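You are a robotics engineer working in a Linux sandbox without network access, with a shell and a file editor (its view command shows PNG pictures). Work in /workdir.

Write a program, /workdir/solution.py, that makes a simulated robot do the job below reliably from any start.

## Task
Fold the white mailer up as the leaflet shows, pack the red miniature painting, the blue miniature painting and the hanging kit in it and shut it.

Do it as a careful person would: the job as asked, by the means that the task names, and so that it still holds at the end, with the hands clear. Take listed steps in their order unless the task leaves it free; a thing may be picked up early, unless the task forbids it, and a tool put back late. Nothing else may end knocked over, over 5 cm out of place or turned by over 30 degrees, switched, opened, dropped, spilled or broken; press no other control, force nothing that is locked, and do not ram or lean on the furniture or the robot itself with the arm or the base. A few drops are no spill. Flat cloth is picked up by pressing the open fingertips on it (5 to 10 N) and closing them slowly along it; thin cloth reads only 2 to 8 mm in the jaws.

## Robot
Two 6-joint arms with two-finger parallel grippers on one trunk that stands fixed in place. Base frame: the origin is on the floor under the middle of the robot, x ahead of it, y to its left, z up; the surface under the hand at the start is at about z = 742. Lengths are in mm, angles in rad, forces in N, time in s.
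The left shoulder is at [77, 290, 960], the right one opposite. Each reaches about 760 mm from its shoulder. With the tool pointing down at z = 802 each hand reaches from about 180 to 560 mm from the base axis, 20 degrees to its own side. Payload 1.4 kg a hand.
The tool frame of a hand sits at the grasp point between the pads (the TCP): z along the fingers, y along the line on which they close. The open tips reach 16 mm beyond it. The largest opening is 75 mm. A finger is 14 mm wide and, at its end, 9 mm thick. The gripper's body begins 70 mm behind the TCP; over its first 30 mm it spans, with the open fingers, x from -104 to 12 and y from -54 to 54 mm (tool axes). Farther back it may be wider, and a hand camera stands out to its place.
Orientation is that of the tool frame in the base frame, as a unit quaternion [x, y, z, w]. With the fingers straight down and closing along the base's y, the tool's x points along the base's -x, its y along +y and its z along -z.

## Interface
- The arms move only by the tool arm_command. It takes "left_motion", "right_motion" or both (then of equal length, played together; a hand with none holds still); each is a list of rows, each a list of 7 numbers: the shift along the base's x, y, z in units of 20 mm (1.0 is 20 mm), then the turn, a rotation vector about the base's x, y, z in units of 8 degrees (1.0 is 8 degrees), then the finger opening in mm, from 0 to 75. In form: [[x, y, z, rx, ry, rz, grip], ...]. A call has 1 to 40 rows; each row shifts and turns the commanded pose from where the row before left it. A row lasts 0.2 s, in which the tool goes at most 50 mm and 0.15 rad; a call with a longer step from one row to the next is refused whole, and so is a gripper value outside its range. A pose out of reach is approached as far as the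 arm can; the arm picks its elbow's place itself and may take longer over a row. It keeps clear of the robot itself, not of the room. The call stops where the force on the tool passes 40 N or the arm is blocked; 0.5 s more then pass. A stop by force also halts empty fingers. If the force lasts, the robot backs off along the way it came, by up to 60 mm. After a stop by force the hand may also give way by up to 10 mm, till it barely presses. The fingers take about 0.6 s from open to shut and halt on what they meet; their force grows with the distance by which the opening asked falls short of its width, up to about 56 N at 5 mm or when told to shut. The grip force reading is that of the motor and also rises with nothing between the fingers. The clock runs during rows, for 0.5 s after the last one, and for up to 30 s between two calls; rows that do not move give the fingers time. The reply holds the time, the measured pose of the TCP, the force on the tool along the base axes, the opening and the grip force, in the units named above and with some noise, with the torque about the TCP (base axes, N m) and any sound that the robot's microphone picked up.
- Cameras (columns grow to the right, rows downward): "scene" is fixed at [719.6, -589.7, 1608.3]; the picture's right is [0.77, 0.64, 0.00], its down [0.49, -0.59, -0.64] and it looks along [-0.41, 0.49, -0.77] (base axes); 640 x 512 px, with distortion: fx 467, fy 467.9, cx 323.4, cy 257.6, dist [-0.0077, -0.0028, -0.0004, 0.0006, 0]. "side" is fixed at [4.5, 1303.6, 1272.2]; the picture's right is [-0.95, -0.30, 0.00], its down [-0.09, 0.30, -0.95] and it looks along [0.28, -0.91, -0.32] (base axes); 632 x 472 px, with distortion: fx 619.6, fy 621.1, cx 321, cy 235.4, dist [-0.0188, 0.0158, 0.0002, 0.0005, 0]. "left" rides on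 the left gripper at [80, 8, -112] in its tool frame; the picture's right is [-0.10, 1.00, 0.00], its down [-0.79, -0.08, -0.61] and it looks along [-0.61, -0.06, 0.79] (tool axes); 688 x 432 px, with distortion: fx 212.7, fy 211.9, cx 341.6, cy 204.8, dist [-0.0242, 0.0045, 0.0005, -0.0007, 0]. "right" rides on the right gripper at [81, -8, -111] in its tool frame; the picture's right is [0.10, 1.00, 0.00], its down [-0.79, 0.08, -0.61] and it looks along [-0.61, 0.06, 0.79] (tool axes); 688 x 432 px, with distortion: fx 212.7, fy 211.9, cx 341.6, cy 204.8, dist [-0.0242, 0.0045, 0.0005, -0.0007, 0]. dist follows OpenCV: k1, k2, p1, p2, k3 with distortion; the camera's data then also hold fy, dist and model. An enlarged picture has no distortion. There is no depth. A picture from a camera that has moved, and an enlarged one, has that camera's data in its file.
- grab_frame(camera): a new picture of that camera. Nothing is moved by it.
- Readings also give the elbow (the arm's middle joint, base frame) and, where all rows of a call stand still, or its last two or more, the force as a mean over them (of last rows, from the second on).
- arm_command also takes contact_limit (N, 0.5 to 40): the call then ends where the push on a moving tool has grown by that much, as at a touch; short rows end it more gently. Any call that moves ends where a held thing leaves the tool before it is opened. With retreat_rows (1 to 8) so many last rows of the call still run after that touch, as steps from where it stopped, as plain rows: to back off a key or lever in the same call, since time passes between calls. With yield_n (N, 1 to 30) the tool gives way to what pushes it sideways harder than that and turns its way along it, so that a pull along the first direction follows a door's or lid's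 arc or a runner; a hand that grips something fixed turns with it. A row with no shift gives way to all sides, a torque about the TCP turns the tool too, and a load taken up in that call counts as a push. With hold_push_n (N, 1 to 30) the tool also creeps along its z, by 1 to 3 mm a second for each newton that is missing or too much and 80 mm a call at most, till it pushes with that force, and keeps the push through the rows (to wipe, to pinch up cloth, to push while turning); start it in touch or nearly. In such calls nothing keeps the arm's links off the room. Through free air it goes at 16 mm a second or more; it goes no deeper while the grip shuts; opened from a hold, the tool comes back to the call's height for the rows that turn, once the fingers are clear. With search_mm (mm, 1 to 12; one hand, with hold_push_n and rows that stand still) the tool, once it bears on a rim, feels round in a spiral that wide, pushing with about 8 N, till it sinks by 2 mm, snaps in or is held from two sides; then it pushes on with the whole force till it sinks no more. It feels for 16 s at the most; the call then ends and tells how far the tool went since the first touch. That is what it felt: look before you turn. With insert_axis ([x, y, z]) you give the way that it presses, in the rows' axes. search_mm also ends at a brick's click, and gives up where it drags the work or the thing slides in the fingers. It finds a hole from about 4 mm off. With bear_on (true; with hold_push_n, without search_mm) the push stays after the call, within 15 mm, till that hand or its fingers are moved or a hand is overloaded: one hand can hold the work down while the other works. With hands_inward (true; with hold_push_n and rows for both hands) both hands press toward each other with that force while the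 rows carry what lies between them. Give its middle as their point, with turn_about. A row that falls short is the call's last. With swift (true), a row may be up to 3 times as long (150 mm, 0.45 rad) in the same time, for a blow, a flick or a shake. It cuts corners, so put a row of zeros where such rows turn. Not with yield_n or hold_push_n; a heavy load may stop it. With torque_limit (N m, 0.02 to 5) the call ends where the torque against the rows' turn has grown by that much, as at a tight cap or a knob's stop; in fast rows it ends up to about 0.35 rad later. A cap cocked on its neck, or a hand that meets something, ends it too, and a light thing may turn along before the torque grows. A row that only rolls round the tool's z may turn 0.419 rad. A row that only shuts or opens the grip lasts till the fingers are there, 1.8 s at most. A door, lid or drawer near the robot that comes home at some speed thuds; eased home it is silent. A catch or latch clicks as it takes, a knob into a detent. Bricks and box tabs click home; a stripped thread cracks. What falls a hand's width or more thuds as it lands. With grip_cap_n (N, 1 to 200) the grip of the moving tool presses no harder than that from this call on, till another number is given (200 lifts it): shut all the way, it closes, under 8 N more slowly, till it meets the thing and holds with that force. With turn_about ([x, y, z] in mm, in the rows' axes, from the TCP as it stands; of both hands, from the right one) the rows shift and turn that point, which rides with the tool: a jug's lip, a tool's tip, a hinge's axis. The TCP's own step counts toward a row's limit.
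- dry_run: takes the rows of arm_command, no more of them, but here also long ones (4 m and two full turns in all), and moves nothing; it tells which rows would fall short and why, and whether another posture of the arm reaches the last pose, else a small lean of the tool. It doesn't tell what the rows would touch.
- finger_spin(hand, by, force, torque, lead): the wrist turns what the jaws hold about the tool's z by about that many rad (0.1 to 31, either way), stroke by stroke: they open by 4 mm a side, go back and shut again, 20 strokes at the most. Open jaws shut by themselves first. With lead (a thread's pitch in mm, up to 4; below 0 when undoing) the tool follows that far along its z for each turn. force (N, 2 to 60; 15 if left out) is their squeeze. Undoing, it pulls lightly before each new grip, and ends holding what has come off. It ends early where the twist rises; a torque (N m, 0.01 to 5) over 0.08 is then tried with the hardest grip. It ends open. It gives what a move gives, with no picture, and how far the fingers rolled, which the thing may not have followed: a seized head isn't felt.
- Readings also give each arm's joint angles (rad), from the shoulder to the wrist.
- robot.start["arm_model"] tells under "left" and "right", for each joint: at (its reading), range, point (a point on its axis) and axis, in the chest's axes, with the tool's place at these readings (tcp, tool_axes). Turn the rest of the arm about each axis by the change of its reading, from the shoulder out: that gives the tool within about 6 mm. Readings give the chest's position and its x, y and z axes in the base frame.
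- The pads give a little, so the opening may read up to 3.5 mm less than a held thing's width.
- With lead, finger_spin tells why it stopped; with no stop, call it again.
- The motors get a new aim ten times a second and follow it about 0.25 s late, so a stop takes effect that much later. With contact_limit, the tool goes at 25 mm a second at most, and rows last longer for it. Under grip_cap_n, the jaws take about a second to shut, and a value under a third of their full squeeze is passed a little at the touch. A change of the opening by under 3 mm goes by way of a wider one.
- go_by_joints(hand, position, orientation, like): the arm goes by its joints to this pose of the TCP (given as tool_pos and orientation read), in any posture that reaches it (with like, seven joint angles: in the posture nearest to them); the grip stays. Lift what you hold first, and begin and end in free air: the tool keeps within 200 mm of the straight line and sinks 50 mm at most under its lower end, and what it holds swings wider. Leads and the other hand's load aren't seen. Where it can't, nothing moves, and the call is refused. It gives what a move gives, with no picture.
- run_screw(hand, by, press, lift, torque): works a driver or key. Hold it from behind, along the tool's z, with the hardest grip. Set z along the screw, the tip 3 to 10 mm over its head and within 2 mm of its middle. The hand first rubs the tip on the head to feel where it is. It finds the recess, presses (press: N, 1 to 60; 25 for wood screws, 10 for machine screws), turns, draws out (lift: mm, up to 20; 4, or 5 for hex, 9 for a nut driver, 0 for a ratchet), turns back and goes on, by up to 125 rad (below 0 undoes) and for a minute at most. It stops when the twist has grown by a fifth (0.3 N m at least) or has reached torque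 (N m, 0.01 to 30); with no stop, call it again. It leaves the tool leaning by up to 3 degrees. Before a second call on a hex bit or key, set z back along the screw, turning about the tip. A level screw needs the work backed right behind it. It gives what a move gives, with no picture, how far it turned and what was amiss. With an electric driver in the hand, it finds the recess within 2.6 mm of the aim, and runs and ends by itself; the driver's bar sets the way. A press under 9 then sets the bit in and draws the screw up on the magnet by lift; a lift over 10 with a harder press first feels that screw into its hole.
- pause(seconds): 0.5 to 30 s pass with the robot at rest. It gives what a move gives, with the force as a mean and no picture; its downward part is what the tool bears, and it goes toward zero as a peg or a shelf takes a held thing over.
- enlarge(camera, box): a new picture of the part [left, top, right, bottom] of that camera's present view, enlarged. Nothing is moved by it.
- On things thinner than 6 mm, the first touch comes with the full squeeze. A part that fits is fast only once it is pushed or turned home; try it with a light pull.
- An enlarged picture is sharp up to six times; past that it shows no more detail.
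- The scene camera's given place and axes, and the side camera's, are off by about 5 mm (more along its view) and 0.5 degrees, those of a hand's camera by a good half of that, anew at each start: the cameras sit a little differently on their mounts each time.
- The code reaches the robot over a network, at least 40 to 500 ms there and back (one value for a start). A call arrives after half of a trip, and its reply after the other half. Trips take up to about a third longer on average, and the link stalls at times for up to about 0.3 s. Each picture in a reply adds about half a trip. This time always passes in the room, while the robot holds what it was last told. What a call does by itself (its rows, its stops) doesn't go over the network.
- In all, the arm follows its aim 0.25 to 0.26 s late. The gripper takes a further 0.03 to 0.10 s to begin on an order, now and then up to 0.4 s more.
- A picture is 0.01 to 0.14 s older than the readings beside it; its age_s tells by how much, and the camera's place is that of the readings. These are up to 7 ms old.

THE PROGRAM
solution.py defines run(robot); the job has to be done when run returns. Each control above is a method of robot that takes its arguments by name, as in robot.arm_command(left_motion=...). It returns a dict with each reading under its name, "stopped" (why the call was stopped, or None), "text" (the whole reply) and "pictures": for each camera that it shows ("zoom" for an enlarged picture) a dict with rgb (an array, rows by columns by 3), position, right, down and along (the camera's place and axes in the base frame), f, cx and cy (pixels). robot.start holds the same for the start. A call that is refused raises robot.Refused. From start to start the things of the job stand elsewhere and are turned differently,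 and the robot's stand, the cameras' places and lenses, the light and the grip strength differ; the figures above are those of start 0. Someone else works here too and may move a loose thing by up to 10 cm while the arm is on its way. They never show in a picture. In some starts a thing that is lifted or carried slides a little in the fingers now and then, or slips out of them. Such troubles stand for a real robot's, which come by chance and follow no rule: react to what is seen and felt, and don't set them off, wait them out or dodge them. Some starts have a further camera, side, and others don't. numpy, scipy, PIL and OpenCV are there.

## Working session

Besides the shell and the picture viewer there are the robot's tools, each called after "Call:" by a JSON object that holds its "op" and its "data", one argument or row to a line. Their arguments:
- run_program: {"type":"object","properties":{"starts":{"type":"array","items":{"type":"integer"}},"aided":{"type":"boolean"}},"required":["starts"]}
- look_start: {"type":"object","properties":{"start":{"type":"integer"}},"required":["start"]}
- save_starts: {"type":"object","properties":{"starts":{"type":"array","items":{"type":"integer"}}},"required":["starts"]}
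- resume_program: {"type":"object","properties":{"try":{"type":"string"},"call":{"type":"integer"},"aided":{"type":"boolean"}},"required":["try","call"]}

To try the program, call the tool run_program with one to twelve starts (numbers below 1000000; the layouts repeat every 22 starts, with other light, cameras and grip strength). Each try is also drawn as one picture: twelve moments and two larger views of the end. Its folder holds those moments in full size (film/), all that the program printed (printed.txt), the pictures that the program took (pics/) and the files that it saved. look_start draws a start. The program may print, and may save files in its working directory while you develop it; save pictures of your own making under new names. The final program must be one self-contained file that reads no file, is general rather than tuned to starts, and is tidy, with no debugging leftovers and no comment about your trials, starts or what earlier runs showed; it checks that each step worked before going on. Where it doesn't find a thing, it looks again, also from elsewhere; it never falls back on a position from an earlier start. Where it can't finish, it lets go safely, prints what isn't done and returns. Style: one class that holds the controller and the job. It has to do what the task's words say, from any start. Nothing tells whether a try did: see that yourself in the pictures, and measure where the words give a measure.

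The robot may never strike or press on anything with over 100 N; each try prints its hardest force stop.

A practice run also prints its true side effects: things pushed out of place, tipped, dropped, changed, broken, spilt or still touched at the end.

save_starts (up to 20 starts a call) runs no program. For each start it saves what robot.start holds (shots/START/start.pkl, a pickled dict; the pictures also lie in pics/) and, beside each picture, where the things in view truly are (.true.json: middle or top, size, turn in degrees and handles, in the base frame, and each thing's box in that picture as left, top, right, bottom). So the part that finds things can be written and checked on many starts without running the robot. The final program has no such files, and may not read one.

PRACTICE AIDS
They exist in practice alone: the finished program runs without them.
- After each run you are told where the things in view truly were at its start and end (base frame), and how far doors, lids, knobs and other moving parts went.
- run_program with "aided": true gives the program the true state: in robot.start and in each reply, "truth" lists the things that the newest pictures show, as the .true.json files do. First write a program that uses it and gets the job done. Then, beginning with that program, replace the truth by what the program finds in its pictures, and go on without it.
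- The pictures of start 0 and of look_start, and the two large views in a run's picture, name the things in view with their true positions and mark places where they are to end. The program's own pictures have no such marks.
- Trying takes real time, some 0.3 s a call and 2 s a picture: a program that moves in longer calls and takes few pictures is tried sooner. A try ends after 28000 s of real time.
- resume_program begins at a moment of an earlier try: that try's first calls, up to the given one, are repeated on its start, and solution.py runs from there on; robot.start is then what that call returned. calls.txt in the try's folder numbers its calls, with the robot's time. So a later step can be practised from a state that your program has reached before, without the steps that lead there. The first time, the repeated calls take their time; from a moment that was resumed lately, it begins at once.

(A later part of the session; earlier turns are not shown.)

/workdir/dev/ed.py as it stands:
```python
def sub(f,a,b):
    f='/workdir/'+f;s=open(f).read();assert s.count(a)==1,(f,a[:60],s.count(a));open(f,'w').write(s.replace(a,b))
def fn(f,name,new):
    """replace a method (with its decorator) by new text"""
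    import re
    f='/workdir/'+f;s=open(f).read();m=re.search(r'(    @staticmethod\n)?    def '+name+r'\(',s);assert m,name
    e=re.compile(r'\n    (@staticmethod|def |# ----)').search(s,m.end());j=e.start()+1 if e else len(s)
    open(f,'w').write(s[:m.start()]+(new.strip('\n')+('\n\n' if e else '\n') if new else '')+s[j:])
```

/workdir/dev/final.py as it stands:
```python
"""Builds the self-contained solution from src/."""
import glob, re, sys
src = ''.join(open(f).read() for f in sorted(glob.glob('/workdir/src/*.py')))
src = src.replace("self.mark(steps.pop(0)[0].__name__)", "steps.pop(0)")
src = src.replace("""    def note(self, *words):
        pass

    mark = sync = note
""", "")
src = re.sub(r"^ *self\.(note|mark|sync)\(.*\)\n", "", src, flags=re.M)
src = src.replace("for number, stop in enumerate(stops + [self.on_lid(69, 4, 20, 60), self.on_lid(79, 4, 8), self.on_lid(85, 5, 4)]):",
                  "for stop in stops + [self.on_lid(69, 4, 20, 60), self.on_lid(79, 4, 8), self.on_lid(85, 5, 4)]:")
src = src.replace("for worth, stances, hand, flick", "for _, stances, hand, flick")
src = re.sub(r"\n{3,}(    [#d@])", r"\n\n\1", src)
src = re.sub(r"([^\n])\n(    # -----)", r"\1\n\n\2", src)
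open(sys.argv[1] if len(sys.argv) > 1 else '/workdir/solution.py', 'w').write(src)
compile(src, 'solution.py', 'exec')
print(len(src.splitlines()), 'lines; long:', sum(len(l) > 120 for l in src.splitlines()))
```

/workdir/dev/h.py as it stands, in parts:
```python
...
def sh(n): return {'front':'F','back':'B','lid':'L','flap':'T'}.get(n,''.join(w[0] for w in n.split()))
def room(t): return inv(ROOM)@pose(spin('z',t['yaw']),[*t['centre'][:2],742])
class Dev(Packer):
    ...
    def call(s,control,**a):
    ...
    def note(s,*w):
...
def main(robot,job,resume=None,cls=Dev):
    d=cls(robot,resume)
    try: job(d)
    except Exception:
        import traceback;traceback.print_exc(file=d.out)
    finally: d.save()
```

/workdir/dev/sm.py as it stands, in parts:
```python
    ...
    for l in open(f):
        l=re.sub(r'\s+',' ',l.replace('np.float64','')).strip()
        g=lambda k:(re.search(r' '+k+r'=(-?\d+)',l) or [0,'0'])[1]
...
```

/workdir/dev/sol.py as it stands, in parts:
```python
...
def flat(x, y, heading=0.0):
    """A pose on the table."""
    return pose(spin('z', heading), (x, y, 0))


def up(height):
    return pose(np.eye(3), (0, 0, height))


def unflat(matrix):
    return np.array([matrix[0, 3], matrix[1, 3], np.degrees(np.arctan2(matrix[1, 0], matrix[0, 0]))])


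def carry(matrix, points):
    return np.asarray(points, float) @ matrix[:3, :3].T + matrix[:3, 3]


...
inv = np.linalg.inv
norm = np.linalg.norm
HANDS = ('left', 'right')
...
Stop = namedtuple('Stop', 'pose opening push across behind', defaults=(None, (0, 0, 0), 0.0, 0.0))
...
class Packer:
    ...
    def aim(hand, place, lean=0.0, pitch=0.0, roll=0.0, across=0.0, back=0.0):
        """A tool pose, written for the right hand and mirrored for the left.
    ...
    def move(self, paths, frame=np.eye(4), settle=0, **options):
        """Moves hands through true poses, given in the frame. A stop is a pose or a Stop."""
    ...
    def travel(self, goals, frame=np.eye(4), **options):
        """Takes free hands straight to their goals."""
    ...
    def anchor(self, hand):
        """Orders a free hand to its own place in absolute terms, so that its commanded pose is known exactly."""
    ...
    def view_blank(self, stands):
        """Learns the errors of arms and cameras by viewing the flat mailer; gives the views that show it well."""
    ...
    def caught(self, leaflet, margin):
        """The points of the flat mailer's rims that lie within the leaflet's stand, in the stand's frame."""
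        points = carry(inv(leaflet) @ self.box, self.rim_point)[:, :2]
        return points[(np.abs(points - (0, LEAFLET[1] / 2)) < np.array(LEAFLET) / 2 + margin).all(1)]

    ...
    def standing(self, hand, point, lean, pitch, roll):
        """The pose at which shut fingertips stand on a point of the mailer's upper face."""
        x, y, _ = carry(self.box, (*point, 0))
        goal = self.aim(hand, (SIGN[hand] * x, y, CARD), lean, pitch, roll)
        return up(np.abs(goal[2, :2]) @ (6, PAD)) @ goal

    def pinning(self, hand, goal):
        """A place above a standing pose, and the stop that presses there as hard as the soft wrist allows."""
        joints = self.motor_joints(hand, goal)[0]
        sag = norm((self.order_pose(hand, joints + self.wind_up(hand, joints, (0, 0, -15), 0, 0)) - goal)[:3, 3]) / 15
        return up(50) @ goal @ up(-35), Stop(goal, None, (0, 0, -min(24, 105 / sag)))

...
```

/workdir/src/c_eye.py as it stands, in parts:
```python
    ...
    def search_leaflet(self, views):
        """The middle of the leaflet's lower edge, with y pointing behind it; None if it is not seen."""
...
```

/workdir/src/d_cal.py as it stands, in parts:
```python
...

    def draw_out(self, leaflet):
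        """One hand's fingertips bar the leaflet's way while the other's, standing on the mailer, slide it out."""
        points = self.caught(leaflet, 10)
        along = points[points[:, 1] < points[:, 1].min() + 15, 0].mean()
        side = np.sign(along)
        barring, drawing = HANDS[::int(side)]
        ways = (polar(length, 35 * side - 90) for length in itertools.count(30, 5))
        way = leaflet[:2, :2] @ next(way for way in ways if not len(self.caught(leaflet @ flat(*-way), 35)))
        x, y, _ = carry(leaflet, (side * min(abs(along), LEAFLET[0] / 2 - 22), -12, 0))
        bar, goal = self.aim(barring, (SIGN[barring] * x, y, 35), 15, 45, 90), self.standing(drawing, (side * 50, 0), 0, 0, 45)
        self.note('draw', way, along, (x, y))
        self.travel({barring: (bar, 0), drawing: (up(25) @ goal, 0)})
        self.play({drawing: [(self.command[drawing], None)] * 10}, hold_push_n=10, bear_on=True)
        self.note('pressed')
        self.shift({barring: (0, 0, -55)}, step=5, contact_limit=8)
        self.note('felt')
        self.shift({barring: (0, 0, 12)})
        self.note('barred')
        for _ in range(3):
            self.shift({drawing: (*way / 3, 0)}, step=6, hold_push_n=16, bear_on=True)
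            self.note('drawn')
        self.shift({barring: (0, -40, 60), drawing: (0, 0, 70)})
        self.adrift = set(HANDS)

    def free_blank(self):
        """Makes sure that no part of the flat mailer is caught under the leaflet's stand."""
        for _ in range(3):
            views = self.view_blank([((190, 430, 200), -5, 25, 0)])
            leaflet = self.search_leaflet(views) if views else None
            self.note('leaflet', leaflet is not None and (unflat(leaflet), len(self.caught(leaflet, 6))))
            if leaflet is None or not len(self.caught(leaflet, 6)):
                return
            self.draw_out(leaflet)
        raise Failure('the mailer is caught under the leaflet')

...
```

```bash
cd /workdir; cat runs/092_start4/log.txt runs/092_start18/log.txt | sed 's/np.float64//g; s/stopped in row/row/; s/(the readings.*//' | cut -c1-200
```

```text
   calibrated 2 [0.3 0.1] [  4.1 473.4   5.8]
   leaflet (array([-290.3,  628.6,    5.3]), 63)
        7.8 true box [  8. 476.   4.] {}
   draw [ 67.9 -80.1] 173.69 ((-116.23514602889287), (632.5945331710669))
   !! 11 None ["right hand out of reach, approached as far as the arm can: row 8 (row 8: the arm would meet the robot's body; short by 0.0 mm and 0.0 rad)"]
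[16] pressed l:[-106.   171.5   28.9] l19 p43 F[ 0.3 -1.   1.4] w0.0 r:[53.4  3.4  3. ] l0 p0 F[ 3.5 -9.9  3.4] w0.0
       pressed 16.3 true box [ 11. 483.   7.] {'L': 1.3}
   !! 12 row 2 (left hand): the force on the tool changed by as much as was asked; the commanded pose now lies on the row's line, as far along as the tool got []
[18] felt l:[-107.   170.7   24.2] l19 p42 F[-2.5 -3.   0. ] w0.0 r:[49.5  7.3  2.9] l1 p1 F[ 0.6 -0.1  2.2] w0.0
       felt 17.5 true box [ 14. 481.   7.] {'L': 1.3}
   !! 13 None ['left hand out of reach, approached as far as the arm can: row 1 (row 1: the arm would meet the other arm; short by 12.0 mm and 0.0 rad)']
[19] barred l:[-107.6  171.5   24.4] l19 p42 F[ 0.8  0.5 -0.5] w0.0 r:[47.2  9.2  2.7] l1 p2 F[-1.9  7.2  8.2] w0.0
       barred 18.7 true box [ 18. 479.   6.] {'L': 1.2}
   !! 14 row 2 (right hand): the force on the tool passed its limit at 40 N 
[20] drawn l:[-108.4  171.8   24.3] l19 p42 F[-0.7 -0.3  0.8] w0.0 r:[48.2 11.5  5.4] l1 p2 F[-1.6  1.6 -0.1] w0.0
       drawn 19.8 true box [ 19. 480.   6.] {'L': 1.4}
   !! 15 row 3 (right hand): the force on the tool passed its limit at 40 N 
[21] drawn l:[-108.7  172.    24.4] l19 p42 F[ 0.2  2.1 -0.3] w0.0 r:[48.1 11.2  5.7] l2 p4 F[ 0.8  0.4 -0.9] w0.0
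       drawn 21.1 true box [ 21. 479.   6.] {'L': 1.5}
   !! 16 row 6 (right hand): the force on the tool passed its limit at 40 N 
[23] drawn l:[-109.2  172.4   24.5] l19 p42 F[ 0.7  0.8 -0.6] w0.0 r:[49.4 12.   6.9] l4 p8 F[-0.7  1.8  0.4] w0.0
       drawn 23.0 true box [ 24. 477.   6.] {'L': 1.3}
   calibrated 2 [0.3 0.1] [ 14.1 466.4   8.4]
   leaflet (array([-335.1,  605.9,    6.3]), 15)
        34.1 true box [ 17. 470.   7.] {'L': 1.3}
   draw [ 59.5 -67.6] 179.84 ((-155.02673839622653), (613.8657100618881))
[43] pressed l:[-145.9  172.6   31.9] l22 p42 F[-0.2 -2.2  1.1] w0.0 r:[49.5  5.   5.3] l0 p1 F[-0.5 -0.   2.3] w0.0
      true leaflet [-276.6  615.9    5. ] 0
       pressed 42.9 true box [ 15. 463.   6.] {}
   !! 29 row 1 (right hand): the force on the tool passed its limit at 40 N 
[44] felt l:[-146.1  173.1   31.6] l22 p42 F[-0.1 -1.1  0.1] w0.0 r:[49.1  7.3  8.8] l1 p2 F[-1.1  3.7 -0.7] w0.0
      true leaflet [-275.6  615.9    5. ] 0
       felt 43.7 true box [ 16. 463.   6.] {'L': 0.9}
[45] barred l:[-145.2  172.3   40.8] l22 p42 F[ 1.9  4.  -3.5] w0.0 r:[48.8  7.3  8.3] l1 p1 F[-1.1  2.4  1.1] w0.0
      true leaflet [-276.6  615.9    5. ] 0
       barred 44.6 true box [ 14. 462.   6.] {'L': 0.9}
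   !! 31 row 3 (right hand): the force on the tool passed its limit at 40 N 
[46] drawn l:[-145.   172.5   40.1] l22 p42 F[0.1 0.2 0.5] w0.0 r:[50.2  7.2  7.5] l1 p2 F[ 0.4  0.8 -0.5] w0.0
      true leaflet [-276.6  614.9    5. ] 0
       drawn 45.9 true box [ 14. 461.   6.] {}
[48] drawn l:[-145.   172.5   40.2] l22 p42 F[ 0.6  1.1 -0.7] w0.0 r:[53.3  4.2  6.3] l3 p7 F[-1.8  3.2  8.1] w0.0
      true leaflet [-273.6  613.9    5. ] 0
       drawn 47.6 true box [ 16. 460.   6.] {}
   !! 33 row 5 (right hand): the force on the tool passed its limit at 40 N 
[49] drawn l:[-145.   172.5   40.2] l22 p42 F[ 0.   0.3 -0.2] w0.0 r:[52.6  7.1  9.1] l4 p10 F[-0.4  2.1 -0.5] w0.0
      true leaflet [-272.6  613.9    5. ] 0
       drawn 49.2 true box [ 17. 460.   5.] {'L': 1.0}
   calibrated 2 [0.6 0.3] [  4.4 447.3   6.6]
   leaflet (array([-288.9,  592.9,    6.4]), 69)
        60.3 true box [  7. 452.   5.] {'L': 1.0}
   draw [ 72.8 -82.5] 171.66 ((-116.95572143338885), (600.1390916668058))
   !! 45 None ["right hand out of reach, approached as far as the arm can: row 5 (row 5: the arm would meet the robot's body; short by 0.0 mm and 0.0 rad)"]
[68] pressed l:[-101.4  166.7   31.6] l20 p43 F[-0.8 -1.8  0.9] w0.0 r:[53.1 -1.9 12.5] l-0 p-1 F[ 1.7 -1.3  2.2] w0.4
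       pressed 68.3 true box [  4. 454.   6.] {}
   !! 46 row 5 (left hand): the force on the tool changed by as much as was asked; the commanded pose now lies on the row's line, as far along as the tool got []
[70] felt l:[-100.9  168.    20.1] l21 p43 F[ 0.1 -0.6 -0.5] w0.0 r:[51.2  0.9  5.2] l0 p0 F[0.1 0.6 1.8] w0.4
       felt 70.0 true box [  5. 455.   6.] {}
   !! 47 None ['left hand out of reach, approached as far as the arm can: row 1 (row 1: the arm would meet the other arm; short by 13.0 mm and 0.0 rad)']
[71] barred l:[-100.9  167.9   20.1] l21 p43 F[-1.2  2.5 -0.7] w0.0 r:[50.6  2.   5.2] l0 p0 F[0.6 0.5 9.6] w0.4
       barred 70.9 true box [  6. 455.   6.] {}
   !! 48 row 2 (right hand): the force on the tool passed its limit at 40 N 
[72] drawn l:[-102.3  168.2   20. ] l20 p43 F[ 0.3 -0.7 -0.8] w0.0 r:[51.2  4.4  7.5] l1 p1 F[ 0.4 -0.3  0.4] w0.4
       drawn 72.0 true box [  6. 456.   7.] {}
[74] drawn l:[-102.1  168.2   20.1] l20 p43 F[ 0.1 -0.4 -0.1] w0.0 r:[54.7  2.5  4.9] l4 p7 F[-4.   4.7  8.4] w0.4
       drawn 74.1 true box [  6. 457.   7.] {}
[76] drawn l:[-102.2  168.2   20.1] l20 p43 F[-0.2 -0.7 -0.4] w0.0 r:[57.8  0.2  4.6] l7 p12 F[-3.   0.5 21.4] w0.4
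       drawn 76.2 true box [  6. 458.   7.] {'L': 1.9}
   !! 51 row 2 (right hand): the force on the tool passed its limit at 40 N 
Traceback (most recent call last):
  File "/workdir/dev/h.py", line 102, in main
    try: job(d)
         ~~~^^^
  File "solution.py", line 17, in job
    d.free_blank()
    ~~~~~~~~~~~~^^
  File "/workdir/dev/sol.py", line 869, in free_blank
    raise Failure('the mailer is caught under the leaflet')
sol.Failure: the mailer is caught under the leaflet
   calibrated 1 [0.4] [ -3.6 427.3   4.8]
   leaflet (array([-366.6,  645.6,   -8.1]), 6)
        8.3 true box [ -9. 413.   5.] {'lw': -1.0}
   draw [ 27.1 -53.5] 203.77 ((-182.1574788512578), (607.1703146705901))
[17] pressed l:[-164.4  195.    33.4] l19 p43 F[ 0.2 -3.   2.3] w0.2 r:[54.3 -4.7  5.9] l-1 p-0 F[ 1.5 -0.9  7.2] w0.0
       pressed 16.6 true box [ -7. 422.   5.] {'lw': -1.0, 'L': 4.2}
   !! 12 row 3 (left hand): the force on the tool changed by as much as was asked; the commanded pose now lies on the row's line, as far along as the tool got []
[18] felt l:[-163.8  195.9   33.8] l19 p44 F[-0.7 -3.7 -0.5] w0.2 r:[54.2 -4.4  6. ] l-1 p-0 F[-0.1  0.8  7.7] w0.0
       felt 17.9 true box [ -7. 423.   5.] {'lw': -1.0, 'L': 3.9}
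[19] barred l:[-165.4  192.6   37.5] l19 p42 F[-1.5 -2.3 -2. ] w0.2 r:[54.2 -4.5  5.6] l-1 p-0 F[ 2.4 -1.   9.6] w0.0
       barred 18.7 true box [ -7. 423.   5.] {'lw': -0.9, 'L': 3.7}
[20] drawn l:[-165.8  192.7   37.4] l19 p42 F[-0.1  1.2 -1.6] w0.2 r:[54.  -5.   5.2] l1 p3 F[-1.4  2.3 14.4] w0.0
       drawn 20.2 true box [ -7. 423.   5.] {'lw': -0.9, 'L': 3.6}
[22] drawn l:[-165.8  192.8   37.4] l19 p42 F[ 2.   1.1 -0.6] w0.2 r:[54.  -5.6  4.6] l3 p7 F[ 2.8 -2.8 18.3] w0.0
       drawn 21.9 true box [ -7. 423.   5.] {'lw': -0.9, 'L': 3.5}
[23] drawn l:[-165.8  192.8   37.7] l19 p42 F[ 1.3  0.5 -0.9] w0.2 r:[54.4 -6.8  5.1] l4 p10 F[ 0.4  4.7 17. ] w0.0
       drawn 23.3 true box [ -7. 423.   5.] {'lw': -0.9, 'L': 3.4}
   calibrated 1 [0.4] [ -0.4 433.    4.5]
   leaflet (array([-361.7,  647.3,   -8.1]), 8)
        33.6 true box [ -6. 420.   5.] {'L': 3.4}
   draw [ 29.5 -57.9] 202.39 ((-177.2082413478201), (609.0587774955884))
[42] pressed l:[-163.1  194.2   35.6] l19 p44 F[ 0.2 -4.8  2.3] w0.0 r:[51.4 -5.2  6. ] l-1 p-1 F[-1.5  1.3  6.1] w0.1
       pressed 41.8 true box [ -3. 429.   5.] {'lw': -0.9, 'L': 3.3}
   !! 29 row 4 (left hand): the force on the tool changed by as much as was asked; the commanded pose now lies on the row's line, as far along as the tool got []
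[43] felt l:[-161.5  196.4   34.6] l19 p45 F[-0.   0.8  0. ] w0.0 r:[51.  -4.   5.8] l-1 p-0 F[-1.4  1.5  8.6] w0.1
       felt 43.4 true box [ -4. 431.   4.] {'L': 3.2}
[44] barred l:[-163.5  195.5   41.3] l19 p45 F[ 2.8  5.4 -3.4] w0.0 r:[50.7 -4.3  5.4] l-1 p-0 F[ 3.1 -5.1 10.2] w0.1
       barred 44.2 true box [ -4. 431.   4.] {'L': 3.1}
[46] drawn l:[-163.1  195.3   40.9] l19 p45 F[ 0.9  1.5 -1.8] w0.0 r:[50.4 -4.7  5.4] l2 p3 F[-0.9  5.  15. ] w0.1
       drawn 45.7 true box [ -4. 431.   4.] {'L': 3.1}
[47] drawn l:[-163.2  195.3   41. ] l19 p45 F[ 0.3  0.5 -1.3] w0.0 r:[50.8 -5.2  4.8] l3 p7 F[-0.9  3.9 17.3] w0.1
       drawn 47.2 true box [ -4. 431.   4.] {'L': 3.0}
[49] drawn l:[-163.1  195.3   41. ] l19 p45 F[ 0.8  0.8 -0.8] w0.0 r:[52.  -8.   3.6] l5 p11 F[-1.3  6.4 16. ] w0.1
       drawn 48.6 true box [ -4. 431.   4.] {'L': 3.0}
   calibrated 1 [0.4] [  5.6 438.9   3.6]
   leaflet (array([-349.5,  651.9,   -8.2]), 9)
        59.1 true box [ -1. 425.   4.] {'L': 3.0}
   draw [ 31.6 -62.5] 199.67 ((-165.16014865374413), (613.2390762632866))
[67] pressed l:[-158.5  188.5   35. ] l19 p44 F[-0.8 -3.4  1.9] w0.1 r:[51.1 -1.3  6.4] l-1 p-0 F[ 0.9 -0.2  7.3] w0.0
       pressed 67.1 true box [  2. 434.   4.] {'L': 3.0}
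   !! 46 row 3 (left hand): the force on the tool changed by as much as was asked; the commanded pose now lies on the row's line, as far along as the tool got []
[68] felt l:[-157.9  188.4   35.1] l18 p44 F[ 1.  -0.7  0.7] w0.1 r:[51.  -1.2  6.3] l-1 p-0 F[1.  0.7 8.8] w0.0
       felt 68.2 true box [  2. 434.   4.] {'lw': -0.9, 'L': 2.9}
[69] barred l:[-158.3  185.2   41.5] l18 p43 F[ 2.9  7.8 -3.9] w0.1 r:[51.4 -1.1  6.1] l-1 p-0 F[ 3.3 -5.4 10.4] w0.0
       barred 69.1 true box [  2. 434.   4.] {'L': 2.8}
[71] drawn l:[-159.   185.4   41.7] l18 p43 F[ 1.3  1.6 -0.4] w0.1 r:[50.8 -2.1  5.7] l1 p4 F[-0.6  2.7 15.2] w0.0
       drawn 70.6 true box [  2. 434.   4.] {'L': 2.8}
[72] drawn l:[-159.   185.4   41.8] l18 p43 F[ 1.2  1.1 -1.4] w0.1 r:[51.2 -2.6  5.4] l4 p8 F[-1.4  3.5 16.3] w0.0
       drawn 72.0 true box [  2. 434.   4.] {'L': 2.8}
[74] drawn l:[-159.1  185.4   41.8] l18 p43 F[ 0.1  0.2 -0.3] w0.1 r:[52.4 -5.8  3.9] l5 p11 F[-1.5  5.4 18.2] w0.0
       drawn 73.5 true box [  2. 434.   4.] {'lw': -0.9, 'L': 2.7}
Traceback (most recent call last):
  File "/workdir/dev/h.py", line 102, in main
    try: job(d)
         ~~~^^^
  File "solution.py", line 17, in job
    d.free_blank()
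    ~~~~~~~~~~~~^^
  File "/workdir/dev/sol.py", line 869, in free_blank
    raise Failure('the mailer is caught under the leaflet')
sol.Failure: the mailer is caught under the leaflet
```

```bash
cd /workdir; cat > solution.py <<'EOF'
import sys; sys.path.insert(0,'/workdir/dev')
from h import *
class D(Dev):
    def tr(s,tag=''):
        L=s.things.get('leaflet')
        if L: P=room(L)@flat(0,-96.5)
        print('      ',tag,'box',unflat(s.tb),L and ('leaf',unflat(P),'corner',carry(inv(s.tb)@P,(210,0,0))[:2]),{sh(k):v for k,v in s.tang.items() if abs(v)>.8})
def run(robot): main(robot,job,cls=D)
def job(d):
    d.K=dict(X=(-60,120,20),size=600)
    d.BLIND=1
    for h in HANDS: d.anchor(h)
    views=d.view_blank([((190, 400, 220), 0, 20, 0)])
    print([v['camera'] for v in views])
    leaflet=d.search_leaflet(views)
    leaflet=d.tb@inv(d.box)@leaflet;d.box=d.tb;d.errors={h:np.zeros(24) for h in HANDS}
    points=d.caught(leaflet,10);along=min(180,points[points[:,1]<points[:,1].min()+15,0].mean())
    def bar(y,push=0):
        x,y,_=carry(leaflet,(along,y,0))
        return Stop(d.aim('left',(-x,y,28),15,50,90),0,(0,push,0))
    goal=d.standing('right',(40,20),50,0,45)
    above,pin=d.pinning('right',goal);print(pin.push)
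    d.travel({'left':bar(-30),'right':(above,0)});d.note('near')
    d.move({'right':[up(10)@goal,up(-6)@goal,pin]},step=12);d.note('pinned')
    for y,f in((5,0),(20,4),(35,6),(50,8)):
        d.move({'left':bar(y,f)},step=6);d.note(f'push{y}')
    way=np.array([35,-45.])
    for share in(0,.5,1):
        d.move({'right':Stop(flat(*way*share)@goal,None,(*way*10/norm(way),-14))},step=8);d.note('pull')
    d.move({'right':[flat(*way)@goal,up(60)@flat(*way)@goal],'left':up(40)@bar(-30).pose});d.note('off')
    views=d.view_blank([((190, 400, 220), 0, 20, 0)]);leaflet=d.search_leaflet(views)
    print(unflat(leaflet),carry(inv(d.box)@leaflet,(210,0,0)),len(d.caught(leaflet,4)));d.tr()
    d.call('pause',seconds=10);d.tr()
EOF
```

```text
(no output)
```

Call:
{"op": "run_program", "data": {
  "starts": [4,18],
  "aided": true
}}

```text
start 4: the program ran to its end; ended at 59 s after 29 calls; force stops 2, the hardest at 40 N; side effects: none; picture: runs/093_start4/film.png
truly, at the start (base frame, mm): white mailer middle [469.0, -7.0, 744.0], turned -89.0 degrees; red miniature painting middle [316.0, 238.0, 750.0], turned -133.0 degrees; white mailer inside top [473.0, -7.0, 745.0], turned -89.0 degrees; blue miniature painting middle [259.0, 93.0, 750.0], turned 147.0 degrees; hanging kit middle [468.0, -373.0, 750.0], turned 128.0 degrees; white mailer left front ear middle [376.0, 106.0, 744.0], turned to 0.5 degrees (shut 90.0, open 0.0); white mailer right front ear middle [379.0, -124.0, 743.0], turned to 0.3 degrees (shut 90.0, open 0.0); white mailer left wall top middle [466.0, 163.0, 744.0], turned to 0.4 degrees (shut 90.0, open 0.0); white mailer left inner wall middle [466.0, 202.0, 744.0], turned to 0.4 degrees (shut 90.0, open 0.0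); white mailer left outer wall middle [467.0, 123.0, 744.0], turned to -0.0 degrees (shut 90.0, open 0.0); white mailer front wall middle [376.0, -9.0, 744.0], turned to 0.0 degrees (shut 90.0, open 0.0); white mailer right outer wall middle [471.0, -137.0, 743.0], turned to 0.1 degrees (shut 90.0, open 0.0); white mailer right wall top middle [472.0, -177.0, 743.0], turned to 0.0 degrees (shut 90.0, open 0.0); white mailer right inner wall middle [472.0, -216.0, 743.0], turned to 0.1 degrees (shut 90.0, open 0.0); white mailer left back ear middle [559.0, 109.0, 744.0], turned to 0.2 degrees (shut 90.0, open 0.0); white mailer right back ear middle [562.0, -121.0, 744.0], turned to 0.4 degrees (shut 90.0, open 0.0)
truly, at the end (base frame, mm): white mailer middle [523.0, 21.0, 744.0], turned -87.0 degrees; red miniature painting middle [316.0, 238.0, 750.0], turned -133.0 degrees; white mailer inside top [527.0, 21.0, 745.0], turned -87.0 degrees; blue miniature painting middle [259.0, 93.0, 750.0], turned 147.0 degrees; hanging kit middle [468.0, -373.0, 750.0], turned 128.0 degrees; white mailer left front ear middle [426.0, 132.0, 744.0], turned to 0.4 degrees (shut 90.0, open 0.0); white mailer right front ear middle [438.0, -99.0, 744.0], turned to 0.4 degrees (shut 90.0, open 0.0); white mailer left wall top middle [515.0, 191.0, 744.0], turned to 0.4 degrees (shut 90.0, open 0.0); white mailer left inner wall middle [513.0, 230.0, 744.0], turned to 0.4 degrees (shut 90.0, open 0.0); white mailer left outer wall middle [517.0, 151.0, 744.0], turned to 0.3 degrees (shut 90.0, open 0.0); white mailer right inner wall middle [534.0, -188.0, 744.0], turned to 0.1 degrees (shut 90.0, open 0.0); white mailer right wall top middle [532.0, -149.0, 744.0], turned to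 0.0 degrees (shut 90.0, open 0.0); white mailer right outer wall middle [530.0, -109.0, 744.0], turned to -0.1 degrees (shut 90.0, open 0.0); white mailer front wall middle [431.0, 16.0, 744.0], turned to 0.0 degrees (shut 90.0, open 0.0); white mailer left back ear middle [609.0, 141.0, 744.0], turned to 0.4 degrees (shut 90.0, open 0.0); white mailer right back ear middle [621.0, -89.0, 744.0], turned to -0.1 degrees (shut 90.0, open 0.0)
truly, parts that move: white mailer left front ear turns from 90 (shut) to 0 (open) degrees: 0.5 at the start, 0.3 to 0.5 on the way, 0.4 at the end; white mailer right front ear turns from 90 (shut) to 0 (open) degrees: 0.3 at the start, -0.3 to 0.9 on the way, 0.4 at the end; white mailer left wall top turns from 90 (shut) to 0 (open) degrees: 0.4 at the start, 0.4 to 0.5 on the way, 0.4 at the end; white mailer left inner wall turns from 90 (shut) to 0 (open) degrees: 0.4 at the start, 0.4 to 0.4 on the way, 0.4 at the end; white mailer left outer wall turns from 90 (shut) to 0 (open) degrees: -0 at the start, -0.1 to 1 on the way, 0.3 at the end; white mailer front wall turns from 90 (shut) to 0 (open) degrees: 0 at the start, 0 to 0.3 on the way, 0 at the end; white mailer right outer wall turns from 90 (shut) to 0 (open) degrees: 0.1 at the start, -0.4 to 0.2 on the way, -0.1 at the end; white mailer right wall top turns from 90 (shut) to 0 (open) degrees: 0 at the start, -0.2 to 0.1 on the way, 0 at the end

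start 18: the program ran to its end; ended at 62 s after 29 calls; force stops 0; side effects: none; picture: runs/093_start18/film.png
truly, at the start (base frame, mm): white mailer middle [413.0, 9.0, 744.0], turned -85.0 degrees; red miniature painting middle [258.0, 377.0, 750.0], turned 145.0 degrees; white mailer inside top [417.0, 9.0, 745.0], turned -85.0 degrees; blue miniature painting middle [290.0, 258.0, 750.0], turned 162.0 degrees; hanging kit middle [423.0, -422.0, 750.0], turned -80.0 degrees; white mailer right front ear middle [333.0, -114.0, 744.0], turned to 0.4 degrees (shut 90.0, open 0.0); white mailer left inner wall middle [394.0, 217.0, 744.0], turned to 0.0 degrees (shut 90.0, open 0.0); white mailer left wall top middle [398.0, 178.0, 744.0], turned to -0.0 degrees (shut 90.0, open 0.0); white mailer front wall middle [321.0, 1.0, 744.0], turned to 0.2 degrees (shut 90.0, open 0.0); white mailer left outer wall middle [402.0, 139.0, 744.0], turned to 0.0 degrees (shut 90.0, open 0.0); white mailer right outer wall middle [425.0, -120.0, 744.0], turned to -0.0 degrees (shut 90.0, open 0.0); white mailer left front ear middle [312.0, 115.0, 744.0], turned to 0.3 degrees (shut 90.0, open 0.0); white mailer right wall top middle [429.0, -160.0, 744.0], turned to 0.0 degrees (shut 90.0, open 0.0); white mailer right inner wall middle [433.0, -199.0, 744.0], turned to 0.1 degrees (shut 90.0, open 0.0); white mailer left back ear middle [494.0, 132.0, 744.0], turned to 0.5 degrees (shut 90.0, open 0.0); white mailer right back ear middle [515.0, -97.0, 744.0], turned to 0.3 degrees (shut 90.0, open 0.0)
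truly, at the end (base frame, mm): white mailer middle [436.0, 11.0, 743.0], turned -97.0 degrees; red miniature painting middle [258.0, 377.0, 750.0], turned 145.0 degrees; white mailer inside top [440.0, 10.0, 745.0], turned -97.0 degrees; blue miniature painting middle [290.0, 258.0, 750.0], turned 162.0 degrees; hanging kit middle [423.0, -422.0, 750.0], turned -80.0 degrees; white mailer right inner wall middle [410.0, -197.0, 744.0], turned to 0.1 degrees (shut 90.0, open 0.0); white mailer right wall top middle [415.0, -158.0, 744.0], turned to 0.0 degrees (shut 90.0, open 0.0); white mailer left wall top middle [457.0, 179.0, 744.0], turned to -0.1 degrees (shut 90.0, open 0.0); white mailer left front ear middle [359.0, 136.0, 744.0], turned to 0.3 degrees (shut 90.0, open 0.0); white mailer left inner wall middle [462.0, 218.0, 744.0], turned to 0.0 degrees (shut 90.0, open 0.0); white mailer left outer wall middle [452.0, 140.0, 744.0], turned to 0.0 degrees (shut 90.0, open 0.0); white mailer right outer wall middle [420.0, -118.0, 744.0], turned to 0.0 degrees (shut 90.0, open 0.0); white mailer right front ear middle [331.0, -92.0, 744.0], turned to 0.3 degrees (shut 90.0, open 0.0); white mailer right back ear middle [512.0, -115.0, 744.0], turned to 0.6 degrees (shut 90.0, open 0.0); white mailer left back ear middle [541.0, 114.0, 744.0], turned to 0.5 degrees (shut 90.0, open 0.0); white mailer front wall middle [344.0, 22.0, 744.0], turned to 0.3 degrees (shut 90.0, open 0.0)
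truly, parts that move: white mailer right front ear turns from 90 (shut) to 0 (open) degrees: 0.4 at the start, 0.3 to 0.4 on the way, 0.3 at the end; white mailer left inner wall turns from 90 (shut) to 0 (open) degrees: 0 at the start, 0 to 0 on the way, 0 at the end; white mailer left wall top turns from 90 (shut) to 0 (open) degrees: -0 at the start, -0.1 to -0 on the way, -0.1 at the end; white mailer front wall turns from 90 (shut) to 0 (open) degrees: 0.2 at the start, 0.1 to 0.3 on the way, 0.3 at the end; white mailer left outer wall turns from 90 (shut) to 0 (open) degrees: 0 at the start, 0 to 0 on the way, 0 at the end; white mailer right outer wall turns from 90 (shut) to 0 (open) degrees: -0 at the start, -0 to 0.1 on the way, 0 at the end; white mailer left front ear turns from 90 (shut) to 0 (open) degrees: 0.3 at the start, 0.3 to 0.3 on the way, 0.3 at the end; white mailer right wall top turns from 90 (shut) to 0 (open) degrees: 0 at the start, 0 to 0 on the way, 0 at the end
```

```bash
cd /workdir; cat runs/093_start4/log.txt runs/093_start18/log.txt | sed 's/np.float64//g; s/stopped in row/row/; s/(the readings.*//; s/array//g' | cut -c1-200
```

```text
   calibrated 2 [0.3 0.1] [  4.3 473.7   6. ]
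['left', 'right']
(0, 0, (-19.1086846281543))
[14] near l:[-106.4  152.3   22.3] l18 p49 F[ 0.3 -0.   0.6] w0.0 r:[65.7 20.5 77.3] l50 p3 F[-0.1 -2.9  1. ] w0.0
       near box [  8. 483.   7.] None {'L': 1.4}
[18] pinned l:[-106.3  152.4   21.9] l18 p49 F[-0.4 -1.8  1. ] w0.0 r:[50.2 25.7  3.4] l47 p4 F[-2.4 -2.4 14.8] w0.0
       pinned box [ 12. 487.   7.] None {'lo': 1.0, 'L': 1.0}
   !! 12 row 2 (right hand): the force on the tool passed its limit at 40 N 
[19] push5 l:[-105.8  155.9   21.5] l19 p49 F[ 0.6  2.4 -0.2] w0.0 r:[47.  28.6 12.5] l50 p5 F[-0.7 -3.6  0.8] w0.0
       push5 box [ 12. 489.   7.] None {'L': 1.6}
[22] push20 l:[-102.6  219.    51.7] l21 p53 F[-1.9 -6.5  2. ] w0.0 r:[49.3 33.  12.1] l49 p5 F[-0.5  0.2  2.9] w0.0
       push20 box [ 21. 506.   7.] None {'L': 1.0}
[24] push35 l:[-103.2  239.9   63.1] l23 p55 F[-3.4 -9.   3.4] w0.0 r:[49.2 33.1 12.1] l49 p5 F[ 2.3 -0.8  2.5] w0.0
       push35 box [ 25. 523.   8.] None {'L': 1.1}
[26] push50 l:[-104.2  251.7   69.5] l21 p55 F[-3.1 -8.9  4.6] w0.0 r:[49.1 32.8 12. ] l49 p5 F[-0.1 -0.9  2.4] w0.0
       push50 box [ 26. 531.   9.] None {'L': 1.0}
   !! 16 row 3 (right hand): the force on the tool passed its limit at 40 N 
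[27] pull l:[-104.   250.2   71.1] l20 p55 F[-0.1 -0.9 -0.2] w0.0 r:[50.5 33.2 14.1] l49 p5 F[-0.2  5.2 -0.4] w0.0
       pull box [ 25. 530.   8.] None {'L': 1.3}
[32] pull l:[-102.9  251.1   72.1] l21 p56 F[-0.4 -0.5  0.1] w0.0 r:[ 83.6 -13.9   3.2] l46 p2 F[ 5.   7.4 19.2] w0.0
       pull box [ 29. 527.   6.] ('leaf', ([-263.6,  679.9,    5. ]), 'corner', ([-65. , 178.9])) {'rfe': 0.9, 'L': 1.1}
[33] pull l:[-100.9  251.7   73.5] l22 p56 F[ 0.5 -0.5  0. ] w0.0 r:[ 91.5 -29.7   2.9] l46 p3 F[-1.   8.4 16.2] w0.0
       pull box [ 30. 523.   4.] ('leaf', ([-257.9,  683.6,    3. ]), 'corner', ([-66.1, 176.7])) {'rfe': 0.9, 'L': 1.2}
[35] off l:[-107.7  151.3   55.7] l19 p48 F[ 0.4  2.  -1.1] w0.0 r:[ 73.6 -29.6  60.8] l49 p2 F[ 0.5  3.3 -2.5] w0.0
       off box [ 24. 519.   3.] None {'L': 1.0}
   calibrated 2 [0.3 0.1] [ -2.1 520.    4.8]
[-351.2  672.3    4.6] [-125.   180.4    0. ] 12
        box [  3. 523.   3.] None {'L': 1.0}
        box [-21. 524.   3.] None {'L': 1.0}
   calibrated 2 [0.3 0.4] [ -8.6 413.5   7. ]
['left', 'right']
(0, 0, (-20.6831711885337))
[13] near l:[-174.5  177.2   21.3] l19 p48 F[-0.2 -1.   3.3] w0.2 r:[73.1 14.3 76.8] l50 p4 F[-0.7 -1.9  1.3] w0.0
       near box [ -9. 413.   5.] None {'lw': -1.0}
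[17] pinned l:[-174.2  177.6   21.7] l19 p48 F[-0.3 -1.3  2.1] w0.2 r:[47.8 15.8  2.9] l49 p3 F[ 0.8 -3.2 22.3] w0.0
       pinned box [ -9. 414.   5.] None {'lw': -1.0}
[19] push5 l:[-166.   204.1   19.3] l18 p46 F[-0.9 -9.3  5.3] w0.2 r:[47.1 17.1  2.8] l49 p4 F[ 0.4 -1.8 21.7] w0.0
       push5 box [-10. 416.   4.] None {'lw': -1.0, 'L': 3.5}
[21] push20 l:[-155.2  223.1   22.3] l21 p47 F[ -2.5 -13.4   4. ] w0.2 r:[47.1 21.2  2.7] l49 p4 F[-0.4  0.5 20.6] w0.0
       push20 box [-12. 424.   0.] None {'L': 3.5}
[23] push35 l:[-148.7  233.5   22.8] l21 p46 F[  0.9 -10.9   3.6] w0.2 r:[47.7 24.4  2.3] l48 p5 F[-1.  -0.  20.6] w0.0
       push35 box [-13. 430.  -2.] None {'L': 3.2}
[25] push50 l:[-139.1  248.7   24. ] l23 p46 F[ -0.1 -15.6   4.7] w0.2 r:[48.  30.4  2.2] l48 p6 F[-1.   0.5 19.3] w0.0
       push50 box [-14. 440.  -5.] None {'L': 3.1}
   !! 16 row 7 (right hand): the arm was blocked (hand on something outside); the commanded pose is now the measured one []
[27] pull l:[-136.1  244.9   22.6] l23 p45 F[0.7 0.4 0.4] w0.2 r:[43.5 36.9 10.3] l51 p7 F[ 1.1  1.9 -0.5] w0.0
       pull box [-14. 441.  -6.] None {'L': 3.0}
   !! 17 row 21 (right hand): the arm was blocked (hand on something outside); the commanded pose is now the measured one []
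[33] pull l:[-133.8  244.9   23.4] l24 p45 F[-0.6 -0.7 -0.5] w0.2 r:[54.3 17.3  9.8] l50 p7 F[-0.3  0.6 -1.1] w0.0
       pull box [-14. 440.  -6.] None {'L': 2.9}
   !! 18 row 21 (right hand): the arm was blocked (hand on something outside); the commanded pose is now the measured one []
[38] pull l:[-130.1  243.1   23. ] l24 p44 F[-0.7 -0.8  0.9] w0.2 r:[68.7 -5.1  9.9] l50 p7 F[ 0.3  1.5 -0.9] w0.0
       pull box [-12. 438.  -7.] None {'L': 2.7}
[40] off l:[-171.   181.    63.8] l20 p48 F[ 1.   1.4 -0.7] w0.2 r:[ 82.  -44.4  54.4] l47 p2 F[ 0.   0.  -3.1] w0.0
       off box [-11. 436.  -7.] None {'L': 2.7}
   calibrated 2 [0.2 0.2] [-11.1 436.5  -5.4]
[-337.   663.1   -5.1] [-136.   195.9    0. ] 7
        box [-11. 436.  -7.] None {'L': 2.7}
        box [-11. 436.  -7.] None {'L': 2.7}
```

```bash
cd /workdir; cp solution.py dev/x93.py; python3 - <<'EOF'
import sys;sys.path.insert(0,'/workdir/dev')
from ed import *
fn('src/d_cal.py','draw_out','')
fn('src/d_cal.py','free_blank','''    def free_blank(self):
        """Makes sure that no part of the flat mailer is caught under the leaflet's stand."""
        views = self.view_blank([((190, 400, 220), 0, 20, 0)])
        leaflet = self.search_leaflet(views) if views else None
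        self.note('leaflet', leaflet is not None and (unflat(leaflet), [len(self.caught(leaflet, m)) for m in (0, 10, 30)]))
''')
s=open('/workdir/dev/final.py').read()
s=s.replace('''src = src.replace("self.mark(steps''','''if '-n' in sys.argv:
    src = src.replace("""    def note(self, *words):
        pass

    mark = sync = note
""", """    def note(self, *words):
        if words[:1] == ('seen',):
            fit = words[1]
            words = (f'seen ev{fit.evidence:.0f} s{fit.share:.2f}', unflat(fit.box).round(),
                     *[f'{name}:{fit.bend[name]:.0f}' for name in {'back': 0, **words[2]}])
        with np.printoptions(precision=1, suppress=True, linewidth=200):
            print(f"[{self.reading['time']:.0f}] c{self.clicks}", *words)

    mark = sync = note
""")
    open('/workdir/solution.py', 'w').write(src)
    sys.exit()
src = src.replace("self.mark(steps''')
open('/workdir/dev/final.py','w').write(s)
EOF
python3 dev/final.py -n; python3 -c "import solution"; grep -c . solution.py
```

```text
1469
```

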